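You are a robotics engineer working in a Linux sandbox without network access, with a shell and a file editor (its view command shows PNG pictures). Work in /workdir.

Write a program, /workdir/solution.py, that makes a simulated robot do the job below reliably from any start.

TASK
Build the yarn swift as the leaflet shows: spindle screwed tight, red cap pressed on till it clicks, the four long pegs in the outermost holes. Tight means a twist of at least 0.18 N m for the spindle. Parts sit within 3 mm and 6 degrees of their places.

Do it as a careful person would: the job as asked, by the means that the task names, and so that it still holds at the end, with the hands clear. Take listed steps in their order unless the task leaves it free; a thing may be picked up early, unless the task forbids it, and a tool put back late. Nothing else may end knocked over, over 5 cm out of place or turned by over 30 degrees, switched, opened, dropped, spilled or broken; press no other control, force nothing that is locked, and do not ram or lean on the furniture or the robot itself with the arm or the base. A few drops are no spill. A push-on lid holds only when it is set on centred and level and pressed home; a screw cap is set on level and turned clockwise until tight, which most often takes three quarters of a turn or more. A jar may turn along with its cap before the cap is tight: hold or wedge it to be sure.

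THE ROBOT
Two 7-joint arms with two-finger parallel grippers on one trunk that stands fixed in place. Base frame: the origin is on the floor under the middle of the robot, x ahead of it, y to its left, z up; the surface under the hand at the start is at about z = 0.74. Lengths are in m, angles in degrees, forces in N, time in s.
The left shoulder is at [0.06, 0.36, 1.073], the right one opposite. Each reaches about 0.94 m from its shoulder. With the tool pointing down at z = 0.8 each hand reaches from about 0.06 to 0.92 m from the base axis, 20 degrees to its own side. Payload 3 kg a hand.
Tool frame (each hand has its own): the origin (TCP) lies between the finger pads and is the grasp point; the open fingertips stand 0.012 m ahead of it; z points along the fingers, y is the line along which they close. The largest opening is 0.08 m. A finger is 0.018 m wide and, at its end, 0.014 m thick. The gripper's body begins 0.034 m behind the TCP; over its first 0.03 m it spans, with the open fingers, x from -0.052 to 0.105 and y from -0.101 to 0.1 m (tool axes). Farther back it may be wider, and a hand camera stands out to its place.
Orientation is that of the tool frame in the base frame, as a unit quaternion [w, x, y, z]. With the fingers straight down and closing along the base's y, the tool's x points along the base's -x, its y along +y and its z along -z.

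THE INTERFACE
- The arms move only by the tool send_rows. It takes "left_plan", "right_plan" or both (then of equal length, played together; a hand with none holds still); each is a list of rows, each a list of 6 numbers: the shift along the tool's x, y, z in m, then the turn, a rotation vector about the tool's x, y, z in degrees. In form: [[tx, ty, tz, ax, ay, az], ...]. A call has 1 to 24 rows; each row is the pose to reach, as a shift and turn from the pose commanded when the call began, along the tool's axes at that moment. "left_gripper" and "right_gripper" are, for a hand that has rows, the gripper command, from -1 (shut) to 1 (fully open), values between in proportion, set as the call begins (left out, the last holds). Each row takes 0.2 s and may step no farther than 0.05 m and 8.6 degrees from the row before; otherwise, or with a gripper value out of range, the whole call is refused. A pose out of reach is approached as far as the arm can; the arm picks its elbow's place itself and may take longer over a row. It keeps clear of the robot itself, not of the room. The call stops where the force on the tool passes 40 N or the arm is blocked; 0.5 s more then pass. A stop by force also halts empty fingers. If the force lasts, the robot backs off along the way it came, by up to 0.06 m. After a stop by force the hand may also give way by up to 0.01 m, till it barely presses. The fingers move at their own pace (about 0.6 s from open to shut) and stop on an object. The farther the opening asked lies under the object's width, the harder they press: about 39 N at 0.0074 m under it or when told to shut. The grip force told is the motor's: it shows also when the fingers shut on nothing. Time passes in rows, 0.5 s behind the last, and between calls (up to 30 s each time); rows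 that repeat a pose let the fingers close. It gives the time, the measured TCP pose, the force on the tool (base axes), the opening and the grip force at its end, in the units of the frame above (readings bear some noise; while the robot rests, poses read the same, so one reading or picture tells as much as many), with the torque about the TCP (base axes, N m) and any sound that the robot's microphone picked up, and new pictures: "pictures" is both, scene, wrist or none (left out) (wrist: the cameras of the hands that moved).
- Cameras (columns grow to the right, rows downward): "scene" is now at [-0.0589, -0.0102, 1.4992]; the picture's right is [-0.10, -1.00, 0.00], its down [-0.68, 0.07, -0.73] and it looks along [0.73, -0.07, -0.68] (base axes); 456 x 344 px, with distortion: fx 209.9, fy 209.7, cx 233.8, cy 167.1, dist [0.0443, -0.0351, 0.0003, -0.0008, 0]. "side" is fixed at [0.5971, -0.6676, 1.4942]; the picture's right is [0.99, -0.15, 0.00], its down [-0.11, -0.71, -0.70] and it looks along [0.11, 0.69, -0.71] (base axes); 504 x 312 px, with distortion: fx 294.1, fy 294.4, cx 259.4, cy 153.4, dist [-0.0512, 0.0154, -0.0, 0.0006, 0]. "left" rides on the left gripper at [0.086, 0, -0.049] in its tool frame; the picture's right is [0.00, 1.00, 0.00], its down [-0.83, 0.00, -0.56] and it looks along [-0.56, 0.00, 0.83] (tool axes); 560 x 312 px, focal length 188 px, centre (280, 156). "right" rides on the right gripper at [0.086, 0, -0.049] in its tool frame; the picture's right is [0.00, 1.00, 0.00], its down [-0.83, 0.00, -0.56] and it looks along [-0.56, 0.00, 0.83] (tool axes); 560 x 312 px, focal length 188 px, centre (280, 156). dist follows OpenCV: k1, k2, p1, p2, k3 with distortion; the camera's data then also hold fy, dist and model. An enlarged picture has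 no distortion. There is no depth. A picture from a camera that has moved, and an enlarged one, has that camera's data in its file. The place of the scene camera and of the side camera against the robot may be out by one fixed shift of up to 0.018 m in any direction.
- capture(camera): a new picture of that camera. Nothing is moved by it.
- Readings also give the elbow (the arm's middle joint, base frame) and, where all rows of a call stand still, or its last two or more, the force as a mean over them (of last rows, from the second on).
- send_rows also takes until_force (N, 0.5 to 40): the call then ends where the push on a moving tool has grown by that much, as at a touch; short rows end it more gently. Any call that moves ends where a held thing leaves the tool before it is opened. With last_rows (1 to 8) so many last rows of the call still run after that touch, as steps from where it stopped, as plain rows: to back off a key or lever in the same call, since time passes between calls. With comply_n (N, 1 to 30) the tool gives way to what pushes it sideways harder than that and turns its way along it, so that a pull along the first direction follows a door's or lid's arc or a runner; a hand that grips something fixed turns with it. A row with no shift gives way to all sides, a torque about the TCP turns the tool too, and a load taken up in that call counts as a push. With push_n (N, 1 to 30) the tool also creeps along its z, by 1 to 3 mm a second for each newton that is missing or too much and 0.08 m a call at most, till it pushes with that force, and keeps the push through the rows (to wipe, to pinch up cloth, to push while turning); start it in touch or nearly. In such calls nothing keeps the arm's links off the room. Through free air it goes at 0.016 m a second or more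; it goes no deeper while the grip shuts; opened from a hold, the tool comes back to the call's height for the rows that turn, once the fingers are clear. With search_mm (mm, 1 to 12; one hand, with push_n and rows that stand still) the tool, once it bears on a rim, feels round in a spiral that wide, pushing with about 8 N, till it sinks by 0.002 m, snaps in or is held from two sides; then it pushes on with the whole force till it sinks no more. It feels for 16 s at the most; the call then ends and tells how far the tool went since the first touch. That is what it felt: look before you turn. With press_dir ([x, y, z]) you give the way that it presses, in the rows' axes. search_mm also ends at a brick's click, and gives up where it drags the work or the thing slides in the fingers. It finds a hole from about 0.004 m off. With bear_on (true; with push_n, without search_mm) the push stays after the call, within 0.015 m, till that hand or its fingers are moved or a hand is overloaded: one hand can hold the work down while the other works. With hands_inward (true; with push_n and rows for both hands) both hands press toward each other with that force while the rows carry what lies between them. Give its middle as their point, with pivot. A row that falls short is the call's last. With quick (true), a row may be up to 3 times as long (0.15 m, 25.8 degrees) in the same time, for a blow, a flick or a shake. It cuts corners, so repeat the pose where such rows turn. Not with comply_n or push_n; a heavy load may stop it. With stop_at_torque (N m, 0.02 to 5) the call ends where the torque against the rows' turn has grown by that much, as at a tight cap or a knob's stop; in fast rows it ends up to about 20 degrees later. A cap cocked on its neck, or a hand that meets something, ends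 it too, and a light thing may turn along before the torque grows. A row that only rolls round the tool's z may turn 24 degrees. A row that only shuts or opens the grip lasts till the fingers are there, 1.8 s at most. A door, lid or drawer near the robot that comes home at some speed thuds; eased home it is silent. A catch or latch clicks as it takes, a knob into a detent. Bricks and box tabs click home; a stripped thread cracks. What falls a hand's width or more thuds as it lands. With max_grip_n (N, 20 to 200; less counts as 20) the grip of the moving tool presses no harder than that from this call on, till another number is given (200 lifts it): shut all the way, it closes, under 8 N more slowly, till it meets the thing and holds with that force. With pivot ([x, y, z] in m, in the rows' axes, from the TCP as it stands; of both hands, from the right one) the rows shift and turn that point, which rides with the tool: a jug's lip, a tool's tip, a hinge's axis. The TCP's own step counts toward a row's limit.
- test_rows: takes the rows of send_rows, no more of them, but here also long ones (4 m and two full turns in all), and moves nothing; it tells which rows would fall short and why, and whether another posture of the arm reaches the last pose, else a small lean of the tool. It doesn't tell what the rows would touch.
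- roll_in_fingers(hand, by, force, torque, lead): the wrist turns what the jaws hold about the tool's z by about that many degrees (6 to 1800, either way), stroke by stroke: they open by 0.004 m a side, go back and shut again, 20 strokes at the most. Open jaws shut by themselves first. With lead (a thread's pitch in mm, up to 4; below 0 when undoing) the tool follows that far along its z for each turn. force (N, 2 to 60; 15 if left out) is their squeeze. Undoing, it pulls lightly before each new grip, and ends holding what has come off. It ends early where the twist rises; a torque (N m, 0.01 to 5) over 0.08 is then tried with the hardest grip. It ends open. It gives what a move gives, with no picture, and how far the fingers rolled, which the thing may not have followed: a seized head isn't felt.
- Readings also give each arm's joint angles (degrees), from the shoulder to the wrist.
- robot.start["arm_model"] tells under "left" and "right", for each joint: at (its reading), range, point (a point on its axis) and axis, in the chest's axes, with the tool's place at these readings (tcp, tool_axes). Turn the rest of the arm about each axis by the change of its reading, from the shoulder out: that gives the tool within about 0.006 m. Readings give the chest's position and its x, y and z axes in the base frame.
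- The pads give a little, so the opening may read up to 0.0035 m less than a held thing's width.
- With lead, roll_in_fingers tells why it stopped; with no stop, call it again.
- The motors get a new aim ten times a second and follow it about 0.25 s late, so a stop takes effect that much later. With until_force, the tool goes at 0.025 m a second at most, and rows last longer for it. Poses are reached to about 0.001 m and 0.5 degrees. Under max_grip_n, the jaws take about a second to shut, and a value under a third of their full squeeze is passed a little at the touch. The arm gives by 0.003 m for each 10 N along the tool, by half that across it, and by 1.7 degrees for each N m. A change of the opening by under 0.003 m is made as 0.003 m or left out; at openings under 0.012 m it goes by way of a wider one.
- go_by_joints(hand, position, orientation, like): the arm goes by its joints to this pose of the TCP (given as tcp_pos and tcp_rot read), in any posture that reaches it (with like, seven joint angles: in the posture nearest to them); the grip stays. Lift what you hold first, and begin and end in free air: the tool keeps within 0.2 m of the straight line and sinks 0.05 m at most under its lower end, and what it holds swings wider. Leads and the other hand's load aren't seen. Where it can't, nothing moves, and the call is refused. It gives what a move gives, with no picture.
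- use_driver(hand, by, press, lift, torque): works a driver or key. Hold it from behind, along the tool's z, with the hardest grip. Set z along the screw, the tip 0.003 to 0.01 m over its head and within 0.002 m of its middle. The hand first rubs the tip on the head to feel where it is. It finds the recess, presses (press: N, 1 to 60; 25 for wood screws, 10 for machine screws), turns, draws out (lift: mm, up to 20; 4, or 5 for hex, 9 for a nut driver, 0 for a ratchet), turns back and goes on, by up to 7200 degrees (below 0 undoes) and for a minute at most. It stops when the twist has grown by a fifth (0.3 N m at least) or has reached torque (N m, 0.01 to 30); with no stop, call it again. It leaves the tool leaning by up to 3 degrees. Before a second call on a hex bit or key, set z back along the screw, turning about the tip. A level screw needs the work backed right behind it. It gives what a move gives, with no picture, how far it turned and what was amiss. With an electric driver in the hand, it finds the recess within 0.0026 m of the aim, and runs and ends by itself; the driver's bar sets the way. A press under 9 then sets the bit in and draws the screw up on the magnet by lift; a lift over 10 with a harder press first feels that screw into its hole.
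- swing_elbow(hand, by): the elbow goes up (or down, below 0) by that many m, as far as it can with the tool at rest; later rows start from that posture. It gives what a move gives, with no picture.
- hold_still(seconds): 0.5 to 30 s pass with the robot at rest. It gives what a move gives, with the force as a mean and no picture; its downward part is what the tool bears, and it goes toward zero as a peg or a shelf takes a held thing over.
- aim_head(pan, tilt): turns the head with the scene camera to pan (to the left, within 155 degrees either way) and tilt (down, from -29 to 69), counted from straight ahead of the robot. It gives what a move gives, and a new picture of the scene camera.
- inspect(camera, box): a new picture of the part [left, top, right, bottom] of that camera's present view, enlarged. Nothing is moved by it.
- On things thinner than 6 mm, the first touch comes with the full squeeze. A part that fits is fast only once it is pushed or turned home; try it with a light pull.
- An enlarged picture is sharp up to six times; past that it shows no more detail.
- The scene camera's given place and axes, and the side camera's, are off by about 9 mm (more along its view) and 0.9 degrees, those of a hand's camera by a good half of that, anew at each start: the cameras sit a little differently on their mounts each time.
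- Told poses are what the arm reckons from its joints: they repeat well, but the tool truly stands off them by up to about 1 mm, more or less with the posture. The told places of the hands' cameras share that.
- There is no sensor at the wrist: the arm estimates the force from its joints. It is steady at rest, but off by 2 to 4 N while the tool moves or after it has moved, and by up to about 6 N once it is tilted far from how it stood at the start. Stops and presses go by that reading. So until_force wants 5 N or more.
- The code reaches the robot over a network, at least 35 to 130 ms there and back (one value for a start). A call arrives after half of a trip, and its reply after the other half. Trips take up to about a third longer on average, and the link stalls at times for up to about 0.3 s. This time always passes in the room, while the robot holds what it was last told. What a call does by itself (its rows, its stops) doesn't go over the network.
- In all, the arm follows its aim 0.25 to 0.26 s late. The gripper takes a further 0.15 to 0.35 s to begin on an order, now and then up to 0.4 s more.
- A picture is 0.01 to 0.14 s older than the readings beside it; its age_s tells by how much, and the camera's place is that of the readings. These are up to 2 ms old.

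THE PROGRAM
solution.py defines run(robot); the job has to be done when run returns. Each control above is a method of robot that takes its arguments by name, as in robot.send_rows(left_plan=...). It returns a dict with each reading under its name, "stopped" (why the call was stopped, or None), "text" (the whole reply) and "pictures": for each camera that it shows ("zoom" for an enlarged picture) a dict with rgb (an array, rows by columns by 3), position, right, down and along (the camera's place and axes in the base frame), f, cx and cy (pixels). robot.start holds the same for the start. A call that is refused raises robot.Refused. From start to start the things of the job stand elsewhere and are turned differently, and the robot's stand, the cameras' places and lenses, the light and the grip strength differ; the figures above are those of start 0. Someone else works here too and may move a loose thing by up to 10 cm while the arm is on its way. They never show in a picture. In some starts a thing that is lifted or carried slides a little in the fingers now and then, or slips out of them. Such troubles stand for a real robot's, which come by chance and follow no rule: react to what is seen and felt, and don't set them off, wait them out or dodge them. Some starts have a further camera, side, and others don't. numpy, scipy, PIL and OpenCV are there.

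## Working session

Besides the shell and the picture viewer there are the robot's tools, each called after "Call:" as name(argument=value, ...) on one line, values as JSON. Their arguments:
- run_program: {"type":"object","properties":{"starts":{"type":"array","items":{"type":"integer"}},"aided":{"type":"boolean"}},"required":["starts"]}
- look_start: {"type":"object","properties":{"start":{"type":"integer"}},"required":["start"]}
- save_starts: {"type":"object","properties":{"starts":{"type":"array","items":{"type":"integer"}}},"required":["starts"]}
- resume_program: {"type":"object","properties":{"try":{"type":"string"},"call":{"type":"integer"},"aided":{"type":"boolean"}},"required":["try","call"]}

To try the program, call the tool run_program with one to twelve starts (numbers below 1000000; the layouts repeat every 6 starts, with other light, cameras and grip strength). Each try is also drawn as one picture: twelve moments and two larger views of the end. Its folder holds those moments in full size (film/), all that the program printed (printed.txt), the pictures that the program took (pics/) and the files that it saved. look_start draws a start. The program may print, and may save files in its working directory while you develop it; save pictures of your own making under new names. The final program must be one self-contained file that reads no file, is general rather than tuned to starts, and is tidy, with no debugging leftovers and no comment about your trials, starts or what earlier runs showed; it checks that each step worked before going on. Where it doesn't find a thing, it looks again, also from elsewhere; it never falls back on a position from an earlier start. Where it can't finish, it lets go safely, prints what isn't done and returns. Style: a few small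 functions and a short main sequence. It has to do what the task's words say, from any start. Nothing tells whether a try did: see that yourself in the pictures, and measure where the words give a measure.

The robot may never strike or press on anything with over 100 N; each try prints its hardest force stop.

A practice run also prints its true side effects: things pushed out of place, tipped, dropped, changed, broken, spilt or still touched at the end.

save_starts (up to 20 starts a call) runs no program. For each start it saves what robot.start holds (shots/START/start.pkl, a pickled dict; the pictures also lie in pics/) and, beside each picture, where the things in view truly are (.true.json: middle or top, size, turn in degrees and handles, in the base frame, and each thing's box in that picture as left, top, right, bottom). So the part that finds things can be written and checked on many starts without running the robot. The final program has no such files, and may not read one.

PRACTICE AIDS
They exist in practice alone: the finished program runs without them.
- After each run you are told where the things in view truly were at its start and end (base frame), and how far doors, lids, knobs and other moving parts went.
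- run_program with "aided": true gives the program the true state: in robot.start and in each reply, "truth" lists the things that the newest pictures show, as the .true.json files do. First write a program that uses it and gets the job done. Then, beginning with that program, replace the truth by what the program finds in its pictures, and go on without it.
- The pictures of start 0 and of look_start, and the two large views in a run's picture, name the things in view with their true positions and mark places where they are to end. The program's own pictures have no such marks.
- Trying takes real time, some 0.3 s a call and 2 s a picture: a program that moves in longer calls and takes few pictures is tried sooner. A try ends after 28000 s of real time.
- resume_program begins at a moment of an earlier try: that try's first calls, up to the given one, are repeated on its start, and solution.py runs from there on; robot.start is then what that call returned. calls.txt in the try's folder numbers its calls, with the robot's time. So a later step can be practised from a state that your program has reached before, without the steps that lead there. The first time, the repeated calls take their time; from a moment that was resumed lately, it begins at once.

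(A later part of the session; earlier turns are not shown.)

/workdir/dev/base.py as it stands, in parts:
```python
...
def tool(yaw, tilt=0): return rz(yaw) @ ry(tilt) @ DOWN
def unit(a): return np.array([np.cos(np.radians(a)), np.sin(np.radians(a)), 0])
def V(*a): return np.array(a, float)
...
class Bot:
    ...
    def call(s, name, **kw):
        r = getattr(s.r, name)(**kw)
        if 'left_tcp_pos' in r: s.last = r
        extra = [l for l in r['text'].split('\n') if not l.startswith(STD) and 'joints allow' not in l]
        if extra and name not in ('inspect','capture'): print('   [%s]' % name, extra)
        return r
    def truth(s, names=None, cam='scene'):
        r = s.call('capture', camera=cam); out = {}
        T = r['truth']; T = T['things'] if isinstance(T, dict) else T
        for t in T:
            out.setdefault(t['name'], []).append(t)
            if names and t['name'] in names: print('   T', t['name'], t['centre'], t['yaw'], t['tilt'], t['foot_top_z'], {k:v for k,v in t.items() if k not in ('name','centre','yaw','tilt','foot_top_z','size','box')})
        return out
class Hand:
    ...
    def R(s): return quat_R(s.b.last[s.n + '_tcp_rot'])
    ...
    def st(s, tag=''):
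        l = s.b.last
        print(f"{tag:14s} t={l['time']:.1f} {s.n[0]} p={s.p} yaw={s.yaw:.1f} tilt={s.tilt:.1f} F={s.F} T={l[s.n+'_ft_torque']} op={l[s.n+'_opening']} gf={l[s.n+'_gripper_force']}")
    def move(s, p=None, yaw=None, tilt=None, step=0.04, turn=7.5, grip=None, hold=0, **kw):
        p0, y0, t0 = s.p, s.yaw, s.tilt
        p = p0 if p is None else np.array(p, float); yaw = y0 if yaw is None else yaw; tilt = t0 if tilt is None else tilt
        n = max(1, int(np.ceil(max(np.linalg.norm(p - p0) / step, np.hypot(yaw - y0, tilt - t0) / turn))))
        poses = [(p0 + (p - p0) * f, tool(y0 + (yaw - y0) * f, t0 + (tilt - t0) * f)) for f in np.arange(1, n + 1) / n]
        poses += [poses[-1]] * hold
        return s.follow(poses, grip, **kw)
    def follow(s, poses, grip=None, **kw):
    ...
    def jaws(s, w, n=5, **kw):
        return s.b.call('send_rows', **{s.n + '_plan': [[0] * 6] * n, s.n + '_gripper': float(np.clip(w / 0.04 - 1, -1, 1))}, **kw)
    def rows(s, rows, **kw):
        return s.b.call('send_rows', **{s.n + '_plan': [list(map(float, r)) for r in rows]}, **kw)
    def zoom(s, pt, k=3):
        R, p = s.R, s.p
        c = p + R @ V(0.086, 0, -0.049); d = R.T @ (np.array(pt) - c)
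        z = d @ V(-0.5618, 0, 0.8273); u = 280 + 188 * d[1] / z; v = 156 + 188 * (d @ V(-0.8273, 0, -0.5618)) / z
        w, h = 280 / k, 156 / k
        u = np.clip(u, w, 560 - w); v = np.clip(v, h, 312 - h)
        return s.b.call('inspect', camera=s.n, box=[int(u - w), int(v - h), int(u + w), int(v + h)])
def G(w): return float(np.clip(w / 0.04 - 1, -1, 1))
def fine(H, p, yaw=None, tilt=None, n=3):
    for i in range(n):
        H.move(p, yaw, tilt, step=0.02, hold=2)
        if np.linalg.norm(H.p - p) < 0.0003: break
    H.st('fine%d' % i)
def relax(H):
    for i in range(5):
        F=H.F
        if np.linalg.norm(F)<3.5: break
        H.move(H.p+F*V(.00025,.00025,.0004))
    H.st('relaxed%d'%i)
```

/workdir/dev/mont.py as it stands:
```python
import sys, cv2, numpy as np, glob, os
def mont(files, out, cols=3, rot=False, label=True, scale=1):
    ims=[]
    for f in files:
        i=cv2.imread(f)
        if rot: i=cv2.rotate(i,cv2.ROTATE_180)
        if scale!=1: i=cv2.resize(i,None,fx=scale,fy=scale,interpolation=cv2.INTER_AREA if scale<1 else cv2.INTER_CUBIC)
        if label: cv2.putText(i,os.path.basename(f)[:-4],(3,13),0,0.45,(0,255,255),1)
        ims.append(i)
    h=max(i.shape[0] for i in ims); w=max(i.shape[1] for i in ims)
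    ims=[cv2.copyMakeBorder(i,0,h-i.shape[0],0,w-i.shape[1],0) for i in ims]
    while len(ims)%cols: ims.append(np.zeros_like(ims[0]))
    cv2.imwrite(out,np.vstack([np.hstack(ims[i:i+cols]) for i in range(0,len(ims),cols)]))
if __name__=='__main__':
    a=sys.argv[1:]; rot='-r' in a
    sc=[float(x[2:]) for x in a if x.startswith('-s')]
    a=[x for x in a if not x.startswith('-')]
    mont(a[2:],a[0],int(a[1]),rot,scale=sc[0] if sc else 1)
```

Call:
resume_program(try="011_start0", call=261, aided=true)

```text
start 0: the program ran to its end; ended at 524 s after 37 calls; force stops 0; side effects: none; picture: runs/012_start0/film.png
truly, at the start (base frame, m): swift foot middle [0.806, -0.067, 0.75], turned -117.0 degrees; cross foot middle [0.804, 0.177, 0.75], turned 2.0 degrees; spacer ring middle [0.867, -0.288, 0.777], turned -92.0 degrees; bearing washer middle [0.865, -0.353, 0.774], turned -92.0 degrees; top washer middle [0.864, -0.408, 0.774], turned -92.0 degrees; dark swift arm middle [0.678, -0.097, 0.748], turned -90.0 degrees; pale swift arm middle [0.594, -0.103, 0.748], turned -88.0 degrees; skein peg middle [0.757, 0.283, 0.798], turned -87.0 degrees; skein peg middle [0.802, 0.285, 0.798], turned -87.0 degrees; skein peg middle [0.847, 0.287, 0.798], turned -87.0 degrees; skein peg middle [0.892, 0.289, 0.798], turned -87.0 degrees; yarn end peg middle [0.712, 0.281, 0.773], turned -87.0 degrees; spindle middle [0.796, -0.301, 0.786], turned -92.0 degrees; spindle cap middle [0.794, -0.381, 0.776], turned -92.0 degrees; peg holder middle [0.802, 0.285, 0.75], turned -87.0 degrees; parts board middle [0.83, -0.342, 0.758], turned -92.0 degrees
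truly, at the end (base frame, m): swift foot middle [0.679, -0.014, 0.75], turned -124.0 degrees; cross foot middle [0.679, -0.014, 0.75], turned -34.0 degrees; spacer ring middle [0.679, -0.014, 0.781], turned -93.0 degrees; bearing washer middle [0.679, -0.013, 0.788], turned -95.0 degrees; top washer middle [0.861, -0.397, 0.778], turned -175.0 degrees; dark swift arm middle [0.679, -0.013, 0.799], turned -45.0 degrees; pale swift arm middle [0.68, -0.013, 0.799], turned -135.0 degrees; skein peg middle [0.757, 0.283, 0.798], turned -86.0 degrees; skein peg middle [0.802, 0.285, 0.798], turned -87.0 degrees; skein peg middle [0.847, 0.287, 0.798], turned -87.0 degrees; skein peg middle [0.892, 0.289, 0.798], turned -87.0 degrees; spindle middle [0.679, -0.014, 0.782], turned -146.0 degrees; spindle cap middle [0.679, -0.014, 0.825], turned -94.0 degrees; peg holder middle [0.802, 0.285, 0.75], turned -87.0 degrees; parts board middle [0.831, -0.344, 0.758], turned -92.0 degrees
 dark swift arm [0.681, -0.012, 0.799] -45.0 0 [0.791, 0.807] {}
   T pale swift arm [0.681, -0.013, 0.799] -135.0 0 [0.791, 0.807] {}
   T spindle [0.681, -0.013, 0.782] -146.0 0 [0.742, 0.821] {}
fine1          t=493.7 r p=[ 0.7949 -0.3836  0.783 ] yaw=180.1 tilt=-0.0 F=[ 1.2 -0.9  0.5] T=[0.19, 0.12, -0.08] op=0.0398 gf=0.0
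shut           t=495.2 r p=[ 0.7949 -0.3836  0.7831] yaw=180.2 tilt=-0.0 F=[ 1.3 -0.9  0.5] T=[0.2, 0.15, -0.08] op=0.0241 gf=38.7
fine1          t=502.9 r p=[ 0.6805 -0.0127  0.8502] yaw=179.8 tilt=0.0 F=[0.9 0.  1.4] T=[0.06, 0.05, 0.01] op=0.0241 gf=39.3
   T spindle [0.681, -0.013, 0.782] -146.0 0 [0.742, 0.821] {}
   T spindle cap [0.68, -0.013, 0.843] -92.0 0 [0.831, 0.855] {}
   [send_rows] ["stopped in row 11 (right hand): the force on the tool changed by as much as was asked; the commanded pose now lies on the row's line, as far along as the tool got"]
down           t=506.1 r p=[ 0.6811 -0.0129  0.8328] yaw=179.8 tilt=0.0 F=[ 1.4 -0.1  1.3] T=[-0.02, 0.14, 0.02] op=0.0241 gf=38.9
   T spindle [0.681, -0.013, 0.782] -146.0 0 [0.742, 0.821] {}
   T spindle cap [0.681, -0.013, 0.826] -92.0 0 [0.814, 0.838] {}
push           t=507.8 r p=[ 0.6812 -0.0127  0.8327] yaw=179.8 tilt=0.1 F=[ 0.5 -0.5  4.7] T=[-0.01, 0.18, -0.02] op=0.0241 gf=39.1
push           t=509.4 r p=[ 0.6812 -0.0127  0.8326] yaw=179.8 tilt=0.2 F=[-1.2 -0.5  9.8] T=[-0.01, 0.18, 0.01] op=0.0241 gf=39.4
   [send_rows] ['heard: snap']
push           t=511.0 r p=[ 0.6809 -0.0128  0.8316] yaw=179.9 tilt=0.3 F=[-4.4 -1.7 14.4] T=[-0.08, 0.13, 0.02] op=0.0241 gf=39.6
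push           t=512.6 r p=[ 0.6812 -0.0126  0.831 ] yaw=179.9 tilt=0.3 F=[-5.6 -3.1 19.2] T=[-0.02, 0.15, 0.04] op=0.0241 gf=38.9
push           t=514.2 r p=[ 0.6816 -0.0126  0.8297] yaw=179.9 tilt=0.5 F=[-5.8 -4.2 24.6] T=[0.02, 0.13, 0.05] op=0.0238 gf=39.4
push           t=515.8 r p=[ 0.6821 -0.0129  0.8283] yaw=179.9 tilt=0.6 F=[-8.5 -5.7 29.3] T=[-0.01, 0.08, 0.03] op=0.0241 gf=38.9
   T spindle [0.681, -0.013, 0.782] -146.0 0 [0.742, 0.821] {}
   T spindle cap [0.681, -0.013, 0.825] -94.0 0 [0.813, 0.837] {}
relaxed3       t=518.2 r p=[ 0.6804 -0.0135  0.8285] yaw=179.9 tilt=0.2 F=[ 0.6 -0.7  1.8] T=[0.22, 0.06, 0.06] op=0.0241 gf=39.0
   T dark swift arm [0.679, -0.013, 0.799] -45.0 0 [0.791, 0.807] {}
   T pale swift arm [0.68, -0.013, 0.799] -135.0 0 [0.791, 0.807] {}
   T spindle [0.679, -0.014, 0.782] -146.0 0 [0.742, 0.821] {}
   T spindle cap [0.679, -0.014, 0.825] -94.0 0 [0.813, 0.837] {}
```

```bash
cd /workdir; d=$(ls -d runs/* | tail -1); cut -c1-140 $d/printed.txt | sed 's/ T=[^]]*]//' | head -14; python3 dev/mont.py pics/a.png 3 $(ls $d/pics/*_zoom.png | sort | tail -5); tail -1 $d/calls.txt
```

```text
push           t=477.6 r p=[0.7007 0.0106 0.8209] yaw=45.0 tilt=0.3 F=[1.5 0.5 4.5] op=0.0296 gf=39.1
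   T dark swift arm [0.68, -0.011, 0.799] -46.0 1 [0.788, 0.811] {}
   T pale swift arm [0.679, -0.011, 0.815] -135.0 0 [0.806, 0.823] {}
   T spindle [0.679, -0.011, 0.782] -145.0 0 [0.742, 0.821] {}
   [send_rows] ['the right tool went since the first touch: [0.0017, -0.0016, -0.0159]', 'stopped in row 4 (right hand): it sank and bears a
search         t=483.9 r p=[0.7024 0.0089 0.8048] yaw=45.1 tilt=0.5 F=[ 1.6 -0.8  0.2] op=0.0296 gf=39.2
   T dark swift arm [0.681, -0.012, 0.799] -45.0 0 [0.791, 0.807] {}
   T pale swift arm [0.681, -0.012, 0.799] -135.0 1 [0.788, 0.81] {}
   T spindle [0.681, -0.013, 0.782] -146.0 0 [0.742, 0.821] {}
relaxed0       t=483.9 r p=[0.7024 0.0089 0.8048] yaw=45.1 tilt=0.5 F=[ 1.6 -0.8  0.2] op=0.0296 gf=39.2
   T dark swift arm [0.681, -0.012, 0.799] -45.0 0 [0.791, 0.807] {}
   T pale swift arm [0.681, -0.013, 0.799] -135.0 0 [0.791, 0.807] {}
   T spindle [0.681, -0.013, 0.782] -146.0 0 [0.742, 0.821] {}
fine1          t=493.7 r p=[ 0.7949 -0.3836  0.783 ] yaw=180.1 tilt=-0.0 F=[ 1.2 -0.9  0.5] op=0.0398 gf=0.0
298 523.7 s send_rows
```

View /workdir/pics/a.png

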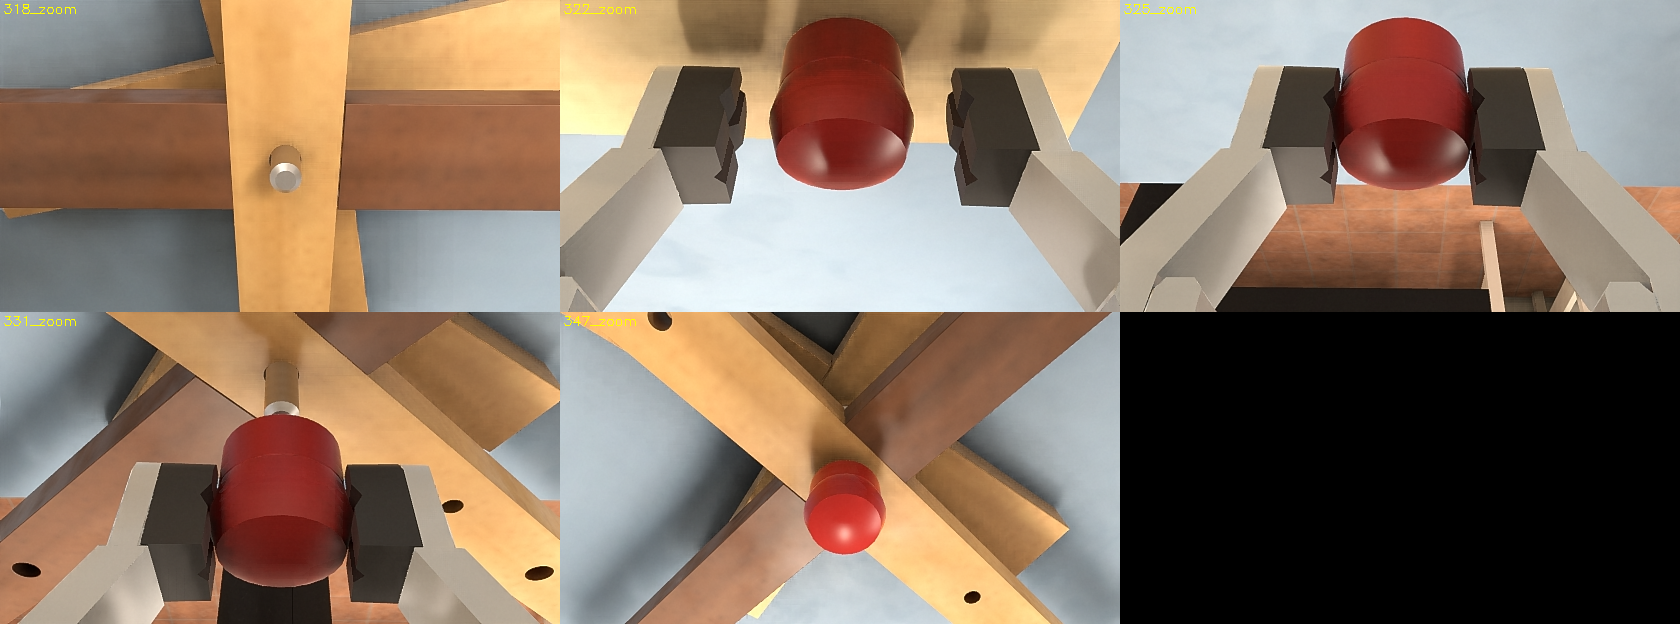

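```bash
cd /workdir; 
cat dev/base.py > solution.py; cat >> solution.py <<'EOF'
def run(robot):
    b = Bot(robot); L, R = Hand(b,'left'), Hand(b,'right')
    N=['pale swift arm','dark swift arm','spindle']
    def peg(near):
        T=b.truth(N,'left'); t=min(T['skein peg'],key=lambda t:np.linalg.norm(np.array(t['centre'])[:2]-near[:2])); print('   T peg',t['centre'],t['tilt'],t['foot_top_z']); return T
    c=V(0.679,-0.0135,0)
    for p,tilt,ang in ((V(0.757,0.283,0.832),0,135),(V(0.892,0.289,0.832),20,45)):
        L.move(p+V(0,0,0.1),-180,tilt,grip=G(0.035)); fine(L,p,-180,tilt,n=2); L.zoom(p-V(0,0,0.03),2)
        L.jaws(0,1); L.st('shut'); peg(L.p)
        L.move(L.p+V(0,0,0.03),step=0.004); L.st('lift'); L.move(L.p+V(0,0,0.09)); peg(L.p); L.zoom(L.p-V(0,0,0.04),2)
        t=c+0.21*unit(ang); t[2]=0.807+0.086+0.008
        L.move(t+V(0,0,0.04),-180,tilt); fine(L,t,-180,tilt,n=2); peg(L.p); L.zoom(L.p-V(0,0,0.085),4)
        L.move(t-V(0,0,0.03),step=0.002,until_force=5); L.st('down'); peg(L.p); L.zoom(L.p-V(0,0,0.075),4)
        if L.p[2]>0.884:
            L.rows([[0]*6]*4, push_n=8, search_mm=3, press_dir=list(L.R.T@V(0,0,-1))); L.st('search'); peg(L.p); relax(L)
        L.jaws(0.03,1); L.move(L.p+V(0,0,0.06)); peg(L.p); L.zoom(L.p-V(0,0,0.12),4)
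    # spin
    g=c+0.12*unit(135); g[2]=0.807
    L.move(g+V(0,0,0.14),-45,0,grip=G(0.05)); L.move(g,step=0.01,until_force=8); L.jaws(0.034,1); L.st('straddle')
    L.follow([(c+0.12*unit(135-a)+V(0,0,0.807),tool(-45-a,0)) for a in np.arange(4,91,4)]); L.st('spun')
    L.jaws(0.05,1); L.move(L.p+V(0,0,0.14)); b.truth(N,'scene')
    b.call('hold_still',seconds=10); b.truth(N,'scene')
EOF
```

```text
(no output)
```

Call:
resume_program(try="012_start0", call=298, aided=true)

```text
start 0: the program ran to its end; ended at 604 s after 59 calls; force stops 0; side effects: none; picture: runs/013_start0/film.png
truly, at the start (base frame, m): swift foot middle [0.806, -0.067, 0.75], turned -117.0 degrees; cross foot middle [0.804, 0.177, 0.75], turned 2.0 degrees; spacer ring middle [0.867, -0.288, 0.777], turned -92.0 degrees; bearing washer middle [0.865, -0.353, 0.774], turned -92.0 degrees; top washer middle [0.864, -0.408, 0.774], turned -92.0 degrees; dark swift arm middle [0.678, -0.097, 0.748], turned -90.0 degrees; pale swift arm middle [0.594, -0.103, 0.748], turned -88.0 degrees; skein peg middle [0.757, 0.283, 0.798], turned -87.0 degrees; skein peg middle [0.802, 0.285, 0.798], turned -87.0 degrees; skein peg middle [0.847, 0.287, 0.798], turned -87.0 degrees; skein peg middle [0.892, 0.289, 0.798], turned -87.0 degrees; yarn end peg middle [0.712, 0.281, 0.773], turned -87.0 degrees; spindle middle [0.796, -0.301, 0.786], turned -92.0 degrees; spindle cap middle [0.794, -0.381, 0.776], turned -92.0 degrees; peg holder middle [0.802, 0.285, 0.75], turned -87.0 degrees; parts board middle [0.83, -0.342, 0.758], turned -92.0 degrees
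truly, at the end (base frame, m): swift foot middle [0.679, -0.014, 0.75], turned -124.0 degrees; cross foot middle [0.679, -0.014, 0.75], turned -34.0 degrees; spacer ring middle [0.679, -0.014, 0.781], turned -102.0 degrees; top washer middle [0.861, -0.397, 0.778], turned -175.0 degrees; dark swift arm middle [0.679, -0.014, 0.799], turned -125.0 degrees; pale swift arm middle [0.679, -0.014, 0.799], turned 145.0 degrees; skein peg middle [0.788, 0.142, 0.851], turned -167.0 degrees; skein peg middle [0.802, 0.284, 0.798], turned -88.0 degrees; skein peg middle [0.847, 0.286, 0.798], turned -88.0 degrees; skein peg middle [0.855, -0.134, 0.855], turned -171.0 degrees; yarn end peg middle [0.712, 0.281, 0.773], turned -88.0 degrees; spindle middle [0.679, -0.014, 0.782], turned -146.0 degrees; spindle cap middle [0.679, -0.014, 0.825], turned -94.0 degrees; peg holder middle [0.802, 0.284, 0.75], turned -88.0 degrees; parts board middle [0.831, -0.344, 0.758], turned -92.0 degrees; leaflet middle [1.112, 0.012, 0.873], turned -77.0 degrees
4, 0.27, -0.12] op=0.0139 gf=38.5
   T dark swift arm [0.679, -0.014, 0.799] -45.0 0 [0.791, 0.807] {}
   T pale swift arm [0.679, -0.014, 0.799] -135.0 0 [0.791, 0.807] {}
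   T spindle [0.679, -0.014, 0.782] -146.0 0 [0.742, 0.821] {}
   T peg [0.892, 0.288, 0.798] 0 [0.746, 0.85]
lift           t=561.9 l p=[0.8925 0.2892 0.8616] yaw=-179.8 tilt=20.0 F=[ 1.  -0.8  0. ] T=[0.18, 0.25, -0.25] op=0.0139 gf=39.0
   T dark swift arm [0.679, -0.014, 0.799] -45.0 0 [0.791, 0.807] {}
   T pale swift arm [0.679, -0.014, 0.799] -135.0 0 [0.791, 0.807] {}
   T spindle [0.679, -0.014, 0.782] -146.0 0 [0.742, 0.821] {}
   T peg [0.892, 0.289, 0.919] 0 [0.867, 0.971]
fine1          t=567.8 l p=[0.8276 0.1346 0.9009] yaw=-180.1 tilt=20.0 F=[0.7 0.4 0.9] T=[0.06, 0.43, -0.28] op=0.0139 gf=39.1
   T dark swift arm [0.679, -0.014, 0.799] -45.0 0 [0.791, 0.807] {}
   T pale swift arm [0.679, -0.014, 0.799] -135.0 0 [0.791, 0.807] {}
   T spindle [0.679, -0.014, 0.782] -146.0 0 [0.742, 0.821] {}
   T peg [0.827, 0.135, 0.867] 0 [0.815, 0.919]
down           t=571.5 l p=[0.8274 0.1347 0.8725] yaw=-180.2 tilt=20.0 F=[ 0.3 -0.5  3.9] T=[0.03, 0.25, -0.08] op=0.0139 gf=39.1
   T dark swift arm [0.679, -0.014, 0.799] -45.0 2 [0.79, 0.809] {}
   T pale swift arm [0.679, -0.014, 0.801] -135.0 6 [0.768, 0.833] {}
   T spindle [0.679, -0.014, 0.782] -146.0 0 [0.742, 0.821] {}
   T peg [0.827, 0.134, 0.838] 1 [0.786, 0.891]
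   T dark swift arm [0.679, -0.014, 0.799] -45.0 0 [0.79, 0.808] {}
   T pale swift arm [0.679, -0.014, 0.799] -135.0 0 [0.79, 0.808] {}
   T spindle [0.679, -0.014, 0.782] -146.0 0 [0.742, 0.821] {}
   T peg [0.828, 0.139, 0.855] 4 [0.803, 0.908]
   [send_rows] ["stopped in row 15 (left hand): the force on the tool changed by as much as was asked; the commanded pose now lies on the row's line, as far along as the tool got"]
straddle       t=585.4 l p=[0.5941 0.0716 0.824 ] yaw=-44.8 tilt=-0.1 F=[1.7 0.5 1.1] T=[0.0, 0.21, -0.08] op=0.034 gf=0.0
spun           t=590.4 l p=[0.7611 0.0752 0.8089] yaw=-133.1 tilt=-0.3 F=[-1.1  1.5  5.5] T=[-0.16, 0.09, -0.12] op=0.034 gf=0.1
   T dark swift arm [0.679, -0.014, 0.799] -125.0 0 [0.79, 0.808] {}
   T pale swift arm [0.679, -0.014, 0.799] 145.0 0 [0.79, 0.808] {}
   T spindle [0.679, -0.014, 0.782] -146.0 0 [0.742, 0.821] {}
   T dark swift arm [0.679, -0.014, 0.799] -125.0 0 [0.79, 0.808] {}
   T pale swift arm [0.679, -0.014, 0.799] 145.0 0 [0.79, 0.808] {}
   T spindle [0.679, -0.014, 0.782] -146.0 0 [0.742, 0.821] {}
```

```bash
cd /workdir; d=$(ls -d runs/* | tail -1); cut -c1-140 $d/printed.txt | sed 's/ T=[^]]*]//' | grep -v "T spindle" | head -50; python3 dev/mont.py pics/a.png 3 $(ls $d/pics/*_zoom.png | sort | tail -10); tail -1 $d/calls.txt
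```

```text
fine1          t=528.9 l p=[0.7573 0.2832 0.8314] yaw=-179.8 tilt=-0.1 F=[-0.4  0.5  1.9] op=0.0347 gf=0.1
shut           t=530.1 l p=[0.7573 0.2831 0.8316] yaw=-179.8 tilt=-0.1 F=[-0.3  0.4  2.1] op=0.0139 gf=39.2
   T dark swift arm [0.679, -0.013, 0.799] -45.0 0 [0.791, 0.807] {}
   T pale swift arm [0.68, -0.013, 0.799] -135.0 0 [0.791, 0.807] {}
   T peg [0.757, 0.283, 0.798] 0 [0.746, 0.85]
lift           t=532.4 l p=[0.757  0.2827 0.8617] yaw=-179.8 tilt=-0.1 F=[-0.9 -0.6 -1.4] op=0.0139 gf=39.4
   T dark swift arm [0.679, -0.013, 0.799] -45.0 0 [0.791, 0.807] {}
   T pale swift arm [0.68, -0.013, 0.799] -135.0 0 [0.791, 0.807] {}
   T peg [0.757, 0.283, 0.91] 0 [0.858, 0.962]
fine1          t=538.3 l p=[0.5309 0.1348 0.901 ] yaw=-180.2 tilt=-0.0 F=[ 1.4 -0.5 -1.3] op=0.0139 gf=39.1
   T dark swift arm [0.679, -0.013, 0.799] -45.0 0 [0.791, 0.807] {}
   T pale swift arm [0.68, -0.013, 0.799] -135.0 0 [0.791, 0.807] {}
   T peg [0.531, 0.135, 0.859] 0 [0.807, 0.911]
   [send_rows] ["stopped in row 9 (left hand): the force on the tool changed by as much as was asked; the commanded pose now lies on the row
down           t=540.8 l p=[0.5303 0.1353 0.8889] yaw=-180.2 tilt=-0.1 F=[0.4 1.  1.2] op=0.0139 gf=38.9
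   T dark swift arm [0.679, -0.013, 0.8] -45.0 3 [0.779, 0.82] {}
   T pale swift arm [0.679, -0.013, 0.8] -135.0 3 [0.79, 0.809] {}
   T peg [0.53, 0.135, 0.847] 0 [0.795, 0.899]
   [send_rows] ['the left tool went since the first touch: [-0.0005, -0.0003, -0.0036]', 'stopped in row 4 (left hand): it sank and bears ag
search         t=545.5 l p=[0.5306 0.1348 0.8699] yaw=-180.2 tilt=0.1 F=[-0.1  0.9  4.7] op=0.0139 gf=39.0
   T dark swift arm [0.679, -0.013, 0.801] -45.0 8 [0.759, 0.843] {}
   T pale swift arm [0.679, -0.014, 0.801] -135.0 8 [0.79, 0.813] {}
   T peg [0.531, 0.134, 0.828] 1 [0.776, 0.88]
relaxed4       t=548.7 l p=[0.531  0.135  0.8751] yaw=-180.3 tilt=0.1 F=[ 0.8 -1.2  3.1] op=0.0139 gf=39.0
   T dark swift arm [0.679, -0.014, 0.799] -45.0 0 [0.791, 0.807] {}
   T pale swift arm [0.679, -0.014, 0.799] -135.0 0 [0.791, 0.807] {}
   T peg [0.534, 0.13, 0.856] 7 [0.803, 0.909]
fine1          t=558.4 l p=[0.8922 0.2883 0.8319] yaw=-180.0 tilt=20.0 F=[ 0.1 -1.   0.7] op=0.0347 gf=0.0
shut           t=559.6 l p=[0.8922 0.2884 0.8319] yaw=-179.9 tilt=20.0 F=[ 0.2 -2.2  2.6] op=0.0139 gf=38.5
   T dark swift arm [0.679, -0.014, 0.799] -45.0 0 [0.791, 0.807] {}
   T pale swift arm [0.679, -0.014, 0.799] -135.0 0 [0.791, 0.807] {}
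   T peg [0.892, 0.288, 0.798] 0 [0.746, 0.85]
lift           t=561.9 l p=[0.8925 0.2892 0.8616] yaw=-179.8 tilt=20.0 F=[ 1.  -0.8  0. ] op=0.0139 gf=39.0
   T dark swift arm [0.679, -0.014, 0.799] -45.0 0 [0.791, 0.807] {}
   T pale swift arm [0.679, -0.014, 0.799] -135.0 0 [0.791, 0.807] {}
   T peg [0.892, 0.289, 0.919] 0 [0.867, 0.971]
fine1          t=567.8 l p=[0.8276 0.1346 0.9009] yaw=-180.1 tilt=20.0 F=[0.7 0.4 0.9] op=0.0139 gf=39.1
   T dark swift arm [0.679, -0.014, 0.799] -45.0 0 [0.791, 0.807] {}
   T pale swift arm [0.679, -0.014, 0.799] -135.0 0 [0.791, 0.807] {}
   T peg [0.827, 0.135, 0.867] 0 [0.815, 0.919]
down           t=571.5 l p=[0.8274 0.1347 0.8725] yaw=-180.2 tilt=20.0 F=[ 0.3 -0.5  3.9] op=0.0139 gf=39.1
   T dark swift arm [0.679, -0.014, 0.799] -45.0 2 [0.79, 0.809] {}
   T pale swift arm [0.679, -0.014, 0.801] -135.0 6 [0.768, 0.833] {}
   T peg [0.827, 0.134, 0.838] 1 [0.786, 0.891]
   T dark swift arm [0.679, -0.014, 0.799] -45.0 0 [0.79, 0.808] {}
   T pale swift arm [0.679, -0.014, 0.799] -135.0 0 [0.79, 0.808] {}
   T peg [0.828, 0.139, 0.855] 4 [0.803, 0.908]
   [send_rows] ["stopped in row 15 (left hand): the force on the tool changed by as much as was asked; the commanded pose now lies on the ro
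straddle       t=585.4 l p=[0.5941 0.0716 0.824 ] yaw=-44.8 tilt=-0.1 F=[1.7 0.5 1.1] op=0.034 gf=0.0
spun           t=590.4 l p=[0.7611 0.0752 0.8089] yaw=-133.1 tilt=-0.3 F=[-1.1  1.5  5.5] op=0.034 gf=0.1
357 603.8 s capture
```

View /workdir/pics/a.png

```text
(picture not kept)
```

```bash
cd /workdir
cat dev/base.py > solution.py; cat >> solution.py <<'EOF'
import pickle
CAM=V(0.086,0,-0.049); AX=V(-0.5618,0,0.8273); UP=V(-0.8273,0,-0.5618)
def run(robot):
    b = Bot(robot); L, R = Hand(b,'left'), Hand(b,'right')
    log=[]
    def keep(tag,H,r):
        p=r['pictures']; p=p.get('zoom') or p[H.n]
        log.append(dict(tag=tag,hand=H.n,pic=p,tcp=H.p,R=H.R,open=b.last[H.n+'_opening'],q=b.last[H.n+'_joint angles']))
    def view(tag,H,pt,yaw,tilt,dist,k):
        Q=tool(yaw,tilt); d=Q@(AX*np.cos(.2)-UP*np.sin(.2))
        H.move(np.array(pt)-d*dist-Q@CAM,yaw,tilt,hold=2,turn=8.4); keep(tag,H,H.zoom(pt,k))
    L.move([0.6,0.3,1.08],0,25,hold=2); R.move([0.6,-0.3,1.08],0,25,hold=2)
    T={}
    for H in (L,R):
        r=b.call('capture',camera=H.n); keep('survey',H,r)
        t=r['truth']; t=t['things'] if isinstance(t,dict) else t
        for x in t: T.setdefault(x['name'],[]).append(x)
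        keep('survey2',H,b.call('inspect',camera=H.n,box=[90,40,470,252]))
    top=lambda n,i=0: V(*T[n][i]['centre'][:2],T[n][i]['foot_top_z'][1])
    for H,O in ((R,L),(L,R)):
        O.move([0.5,O.sg*0.5,1.05]); s=-H.sg
        for yaw,tilt,dist in ((0,0,.2),(0,35,.2),(90,35,.3),(90,0,.2),(180,0,.2),(180,35,.2)):
            view('cal',H,top('pale swift arm'),s*yaw,tilt,dist+0.05,2)
        if H is R:
            view('board',H,top('parts board'),180,34,.3,2)
            for n in ('spindle','spindle cap','spacer ring','bearing washer','top washer'):
                view(n,H,top(n)-V(0,0,.02*(n=='spindle')),180,20,.19,4)
            view('swift foot',H,top('swift foot'),180,30,.19,3)
            view('dark swift arm',H,top('dark swift arm'),90,20,.18,3)
            view('dark swift arm',H,top('dark swift arm'),180,20,.18,3)
        else:
            view('holder',H,top('peg holder'),-180,34,.33,2)
            view('cross foot',H,top('cross foot'),-180,30,.25,3)
            view('yarn end peg',H,top('yarn end peg')-V(0,0,.02),-180,15,.25,4)
            view('skein peg',H,top('skein peg')-V(0,0,.04),-130,0,.22,2.5)
        H.move([0.5,H.sg*0.5,1.05])
    pickle.dump(dict(log=log,T=T),open('log.pkl','wb'))
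EOF
```

```text
(no output)
```

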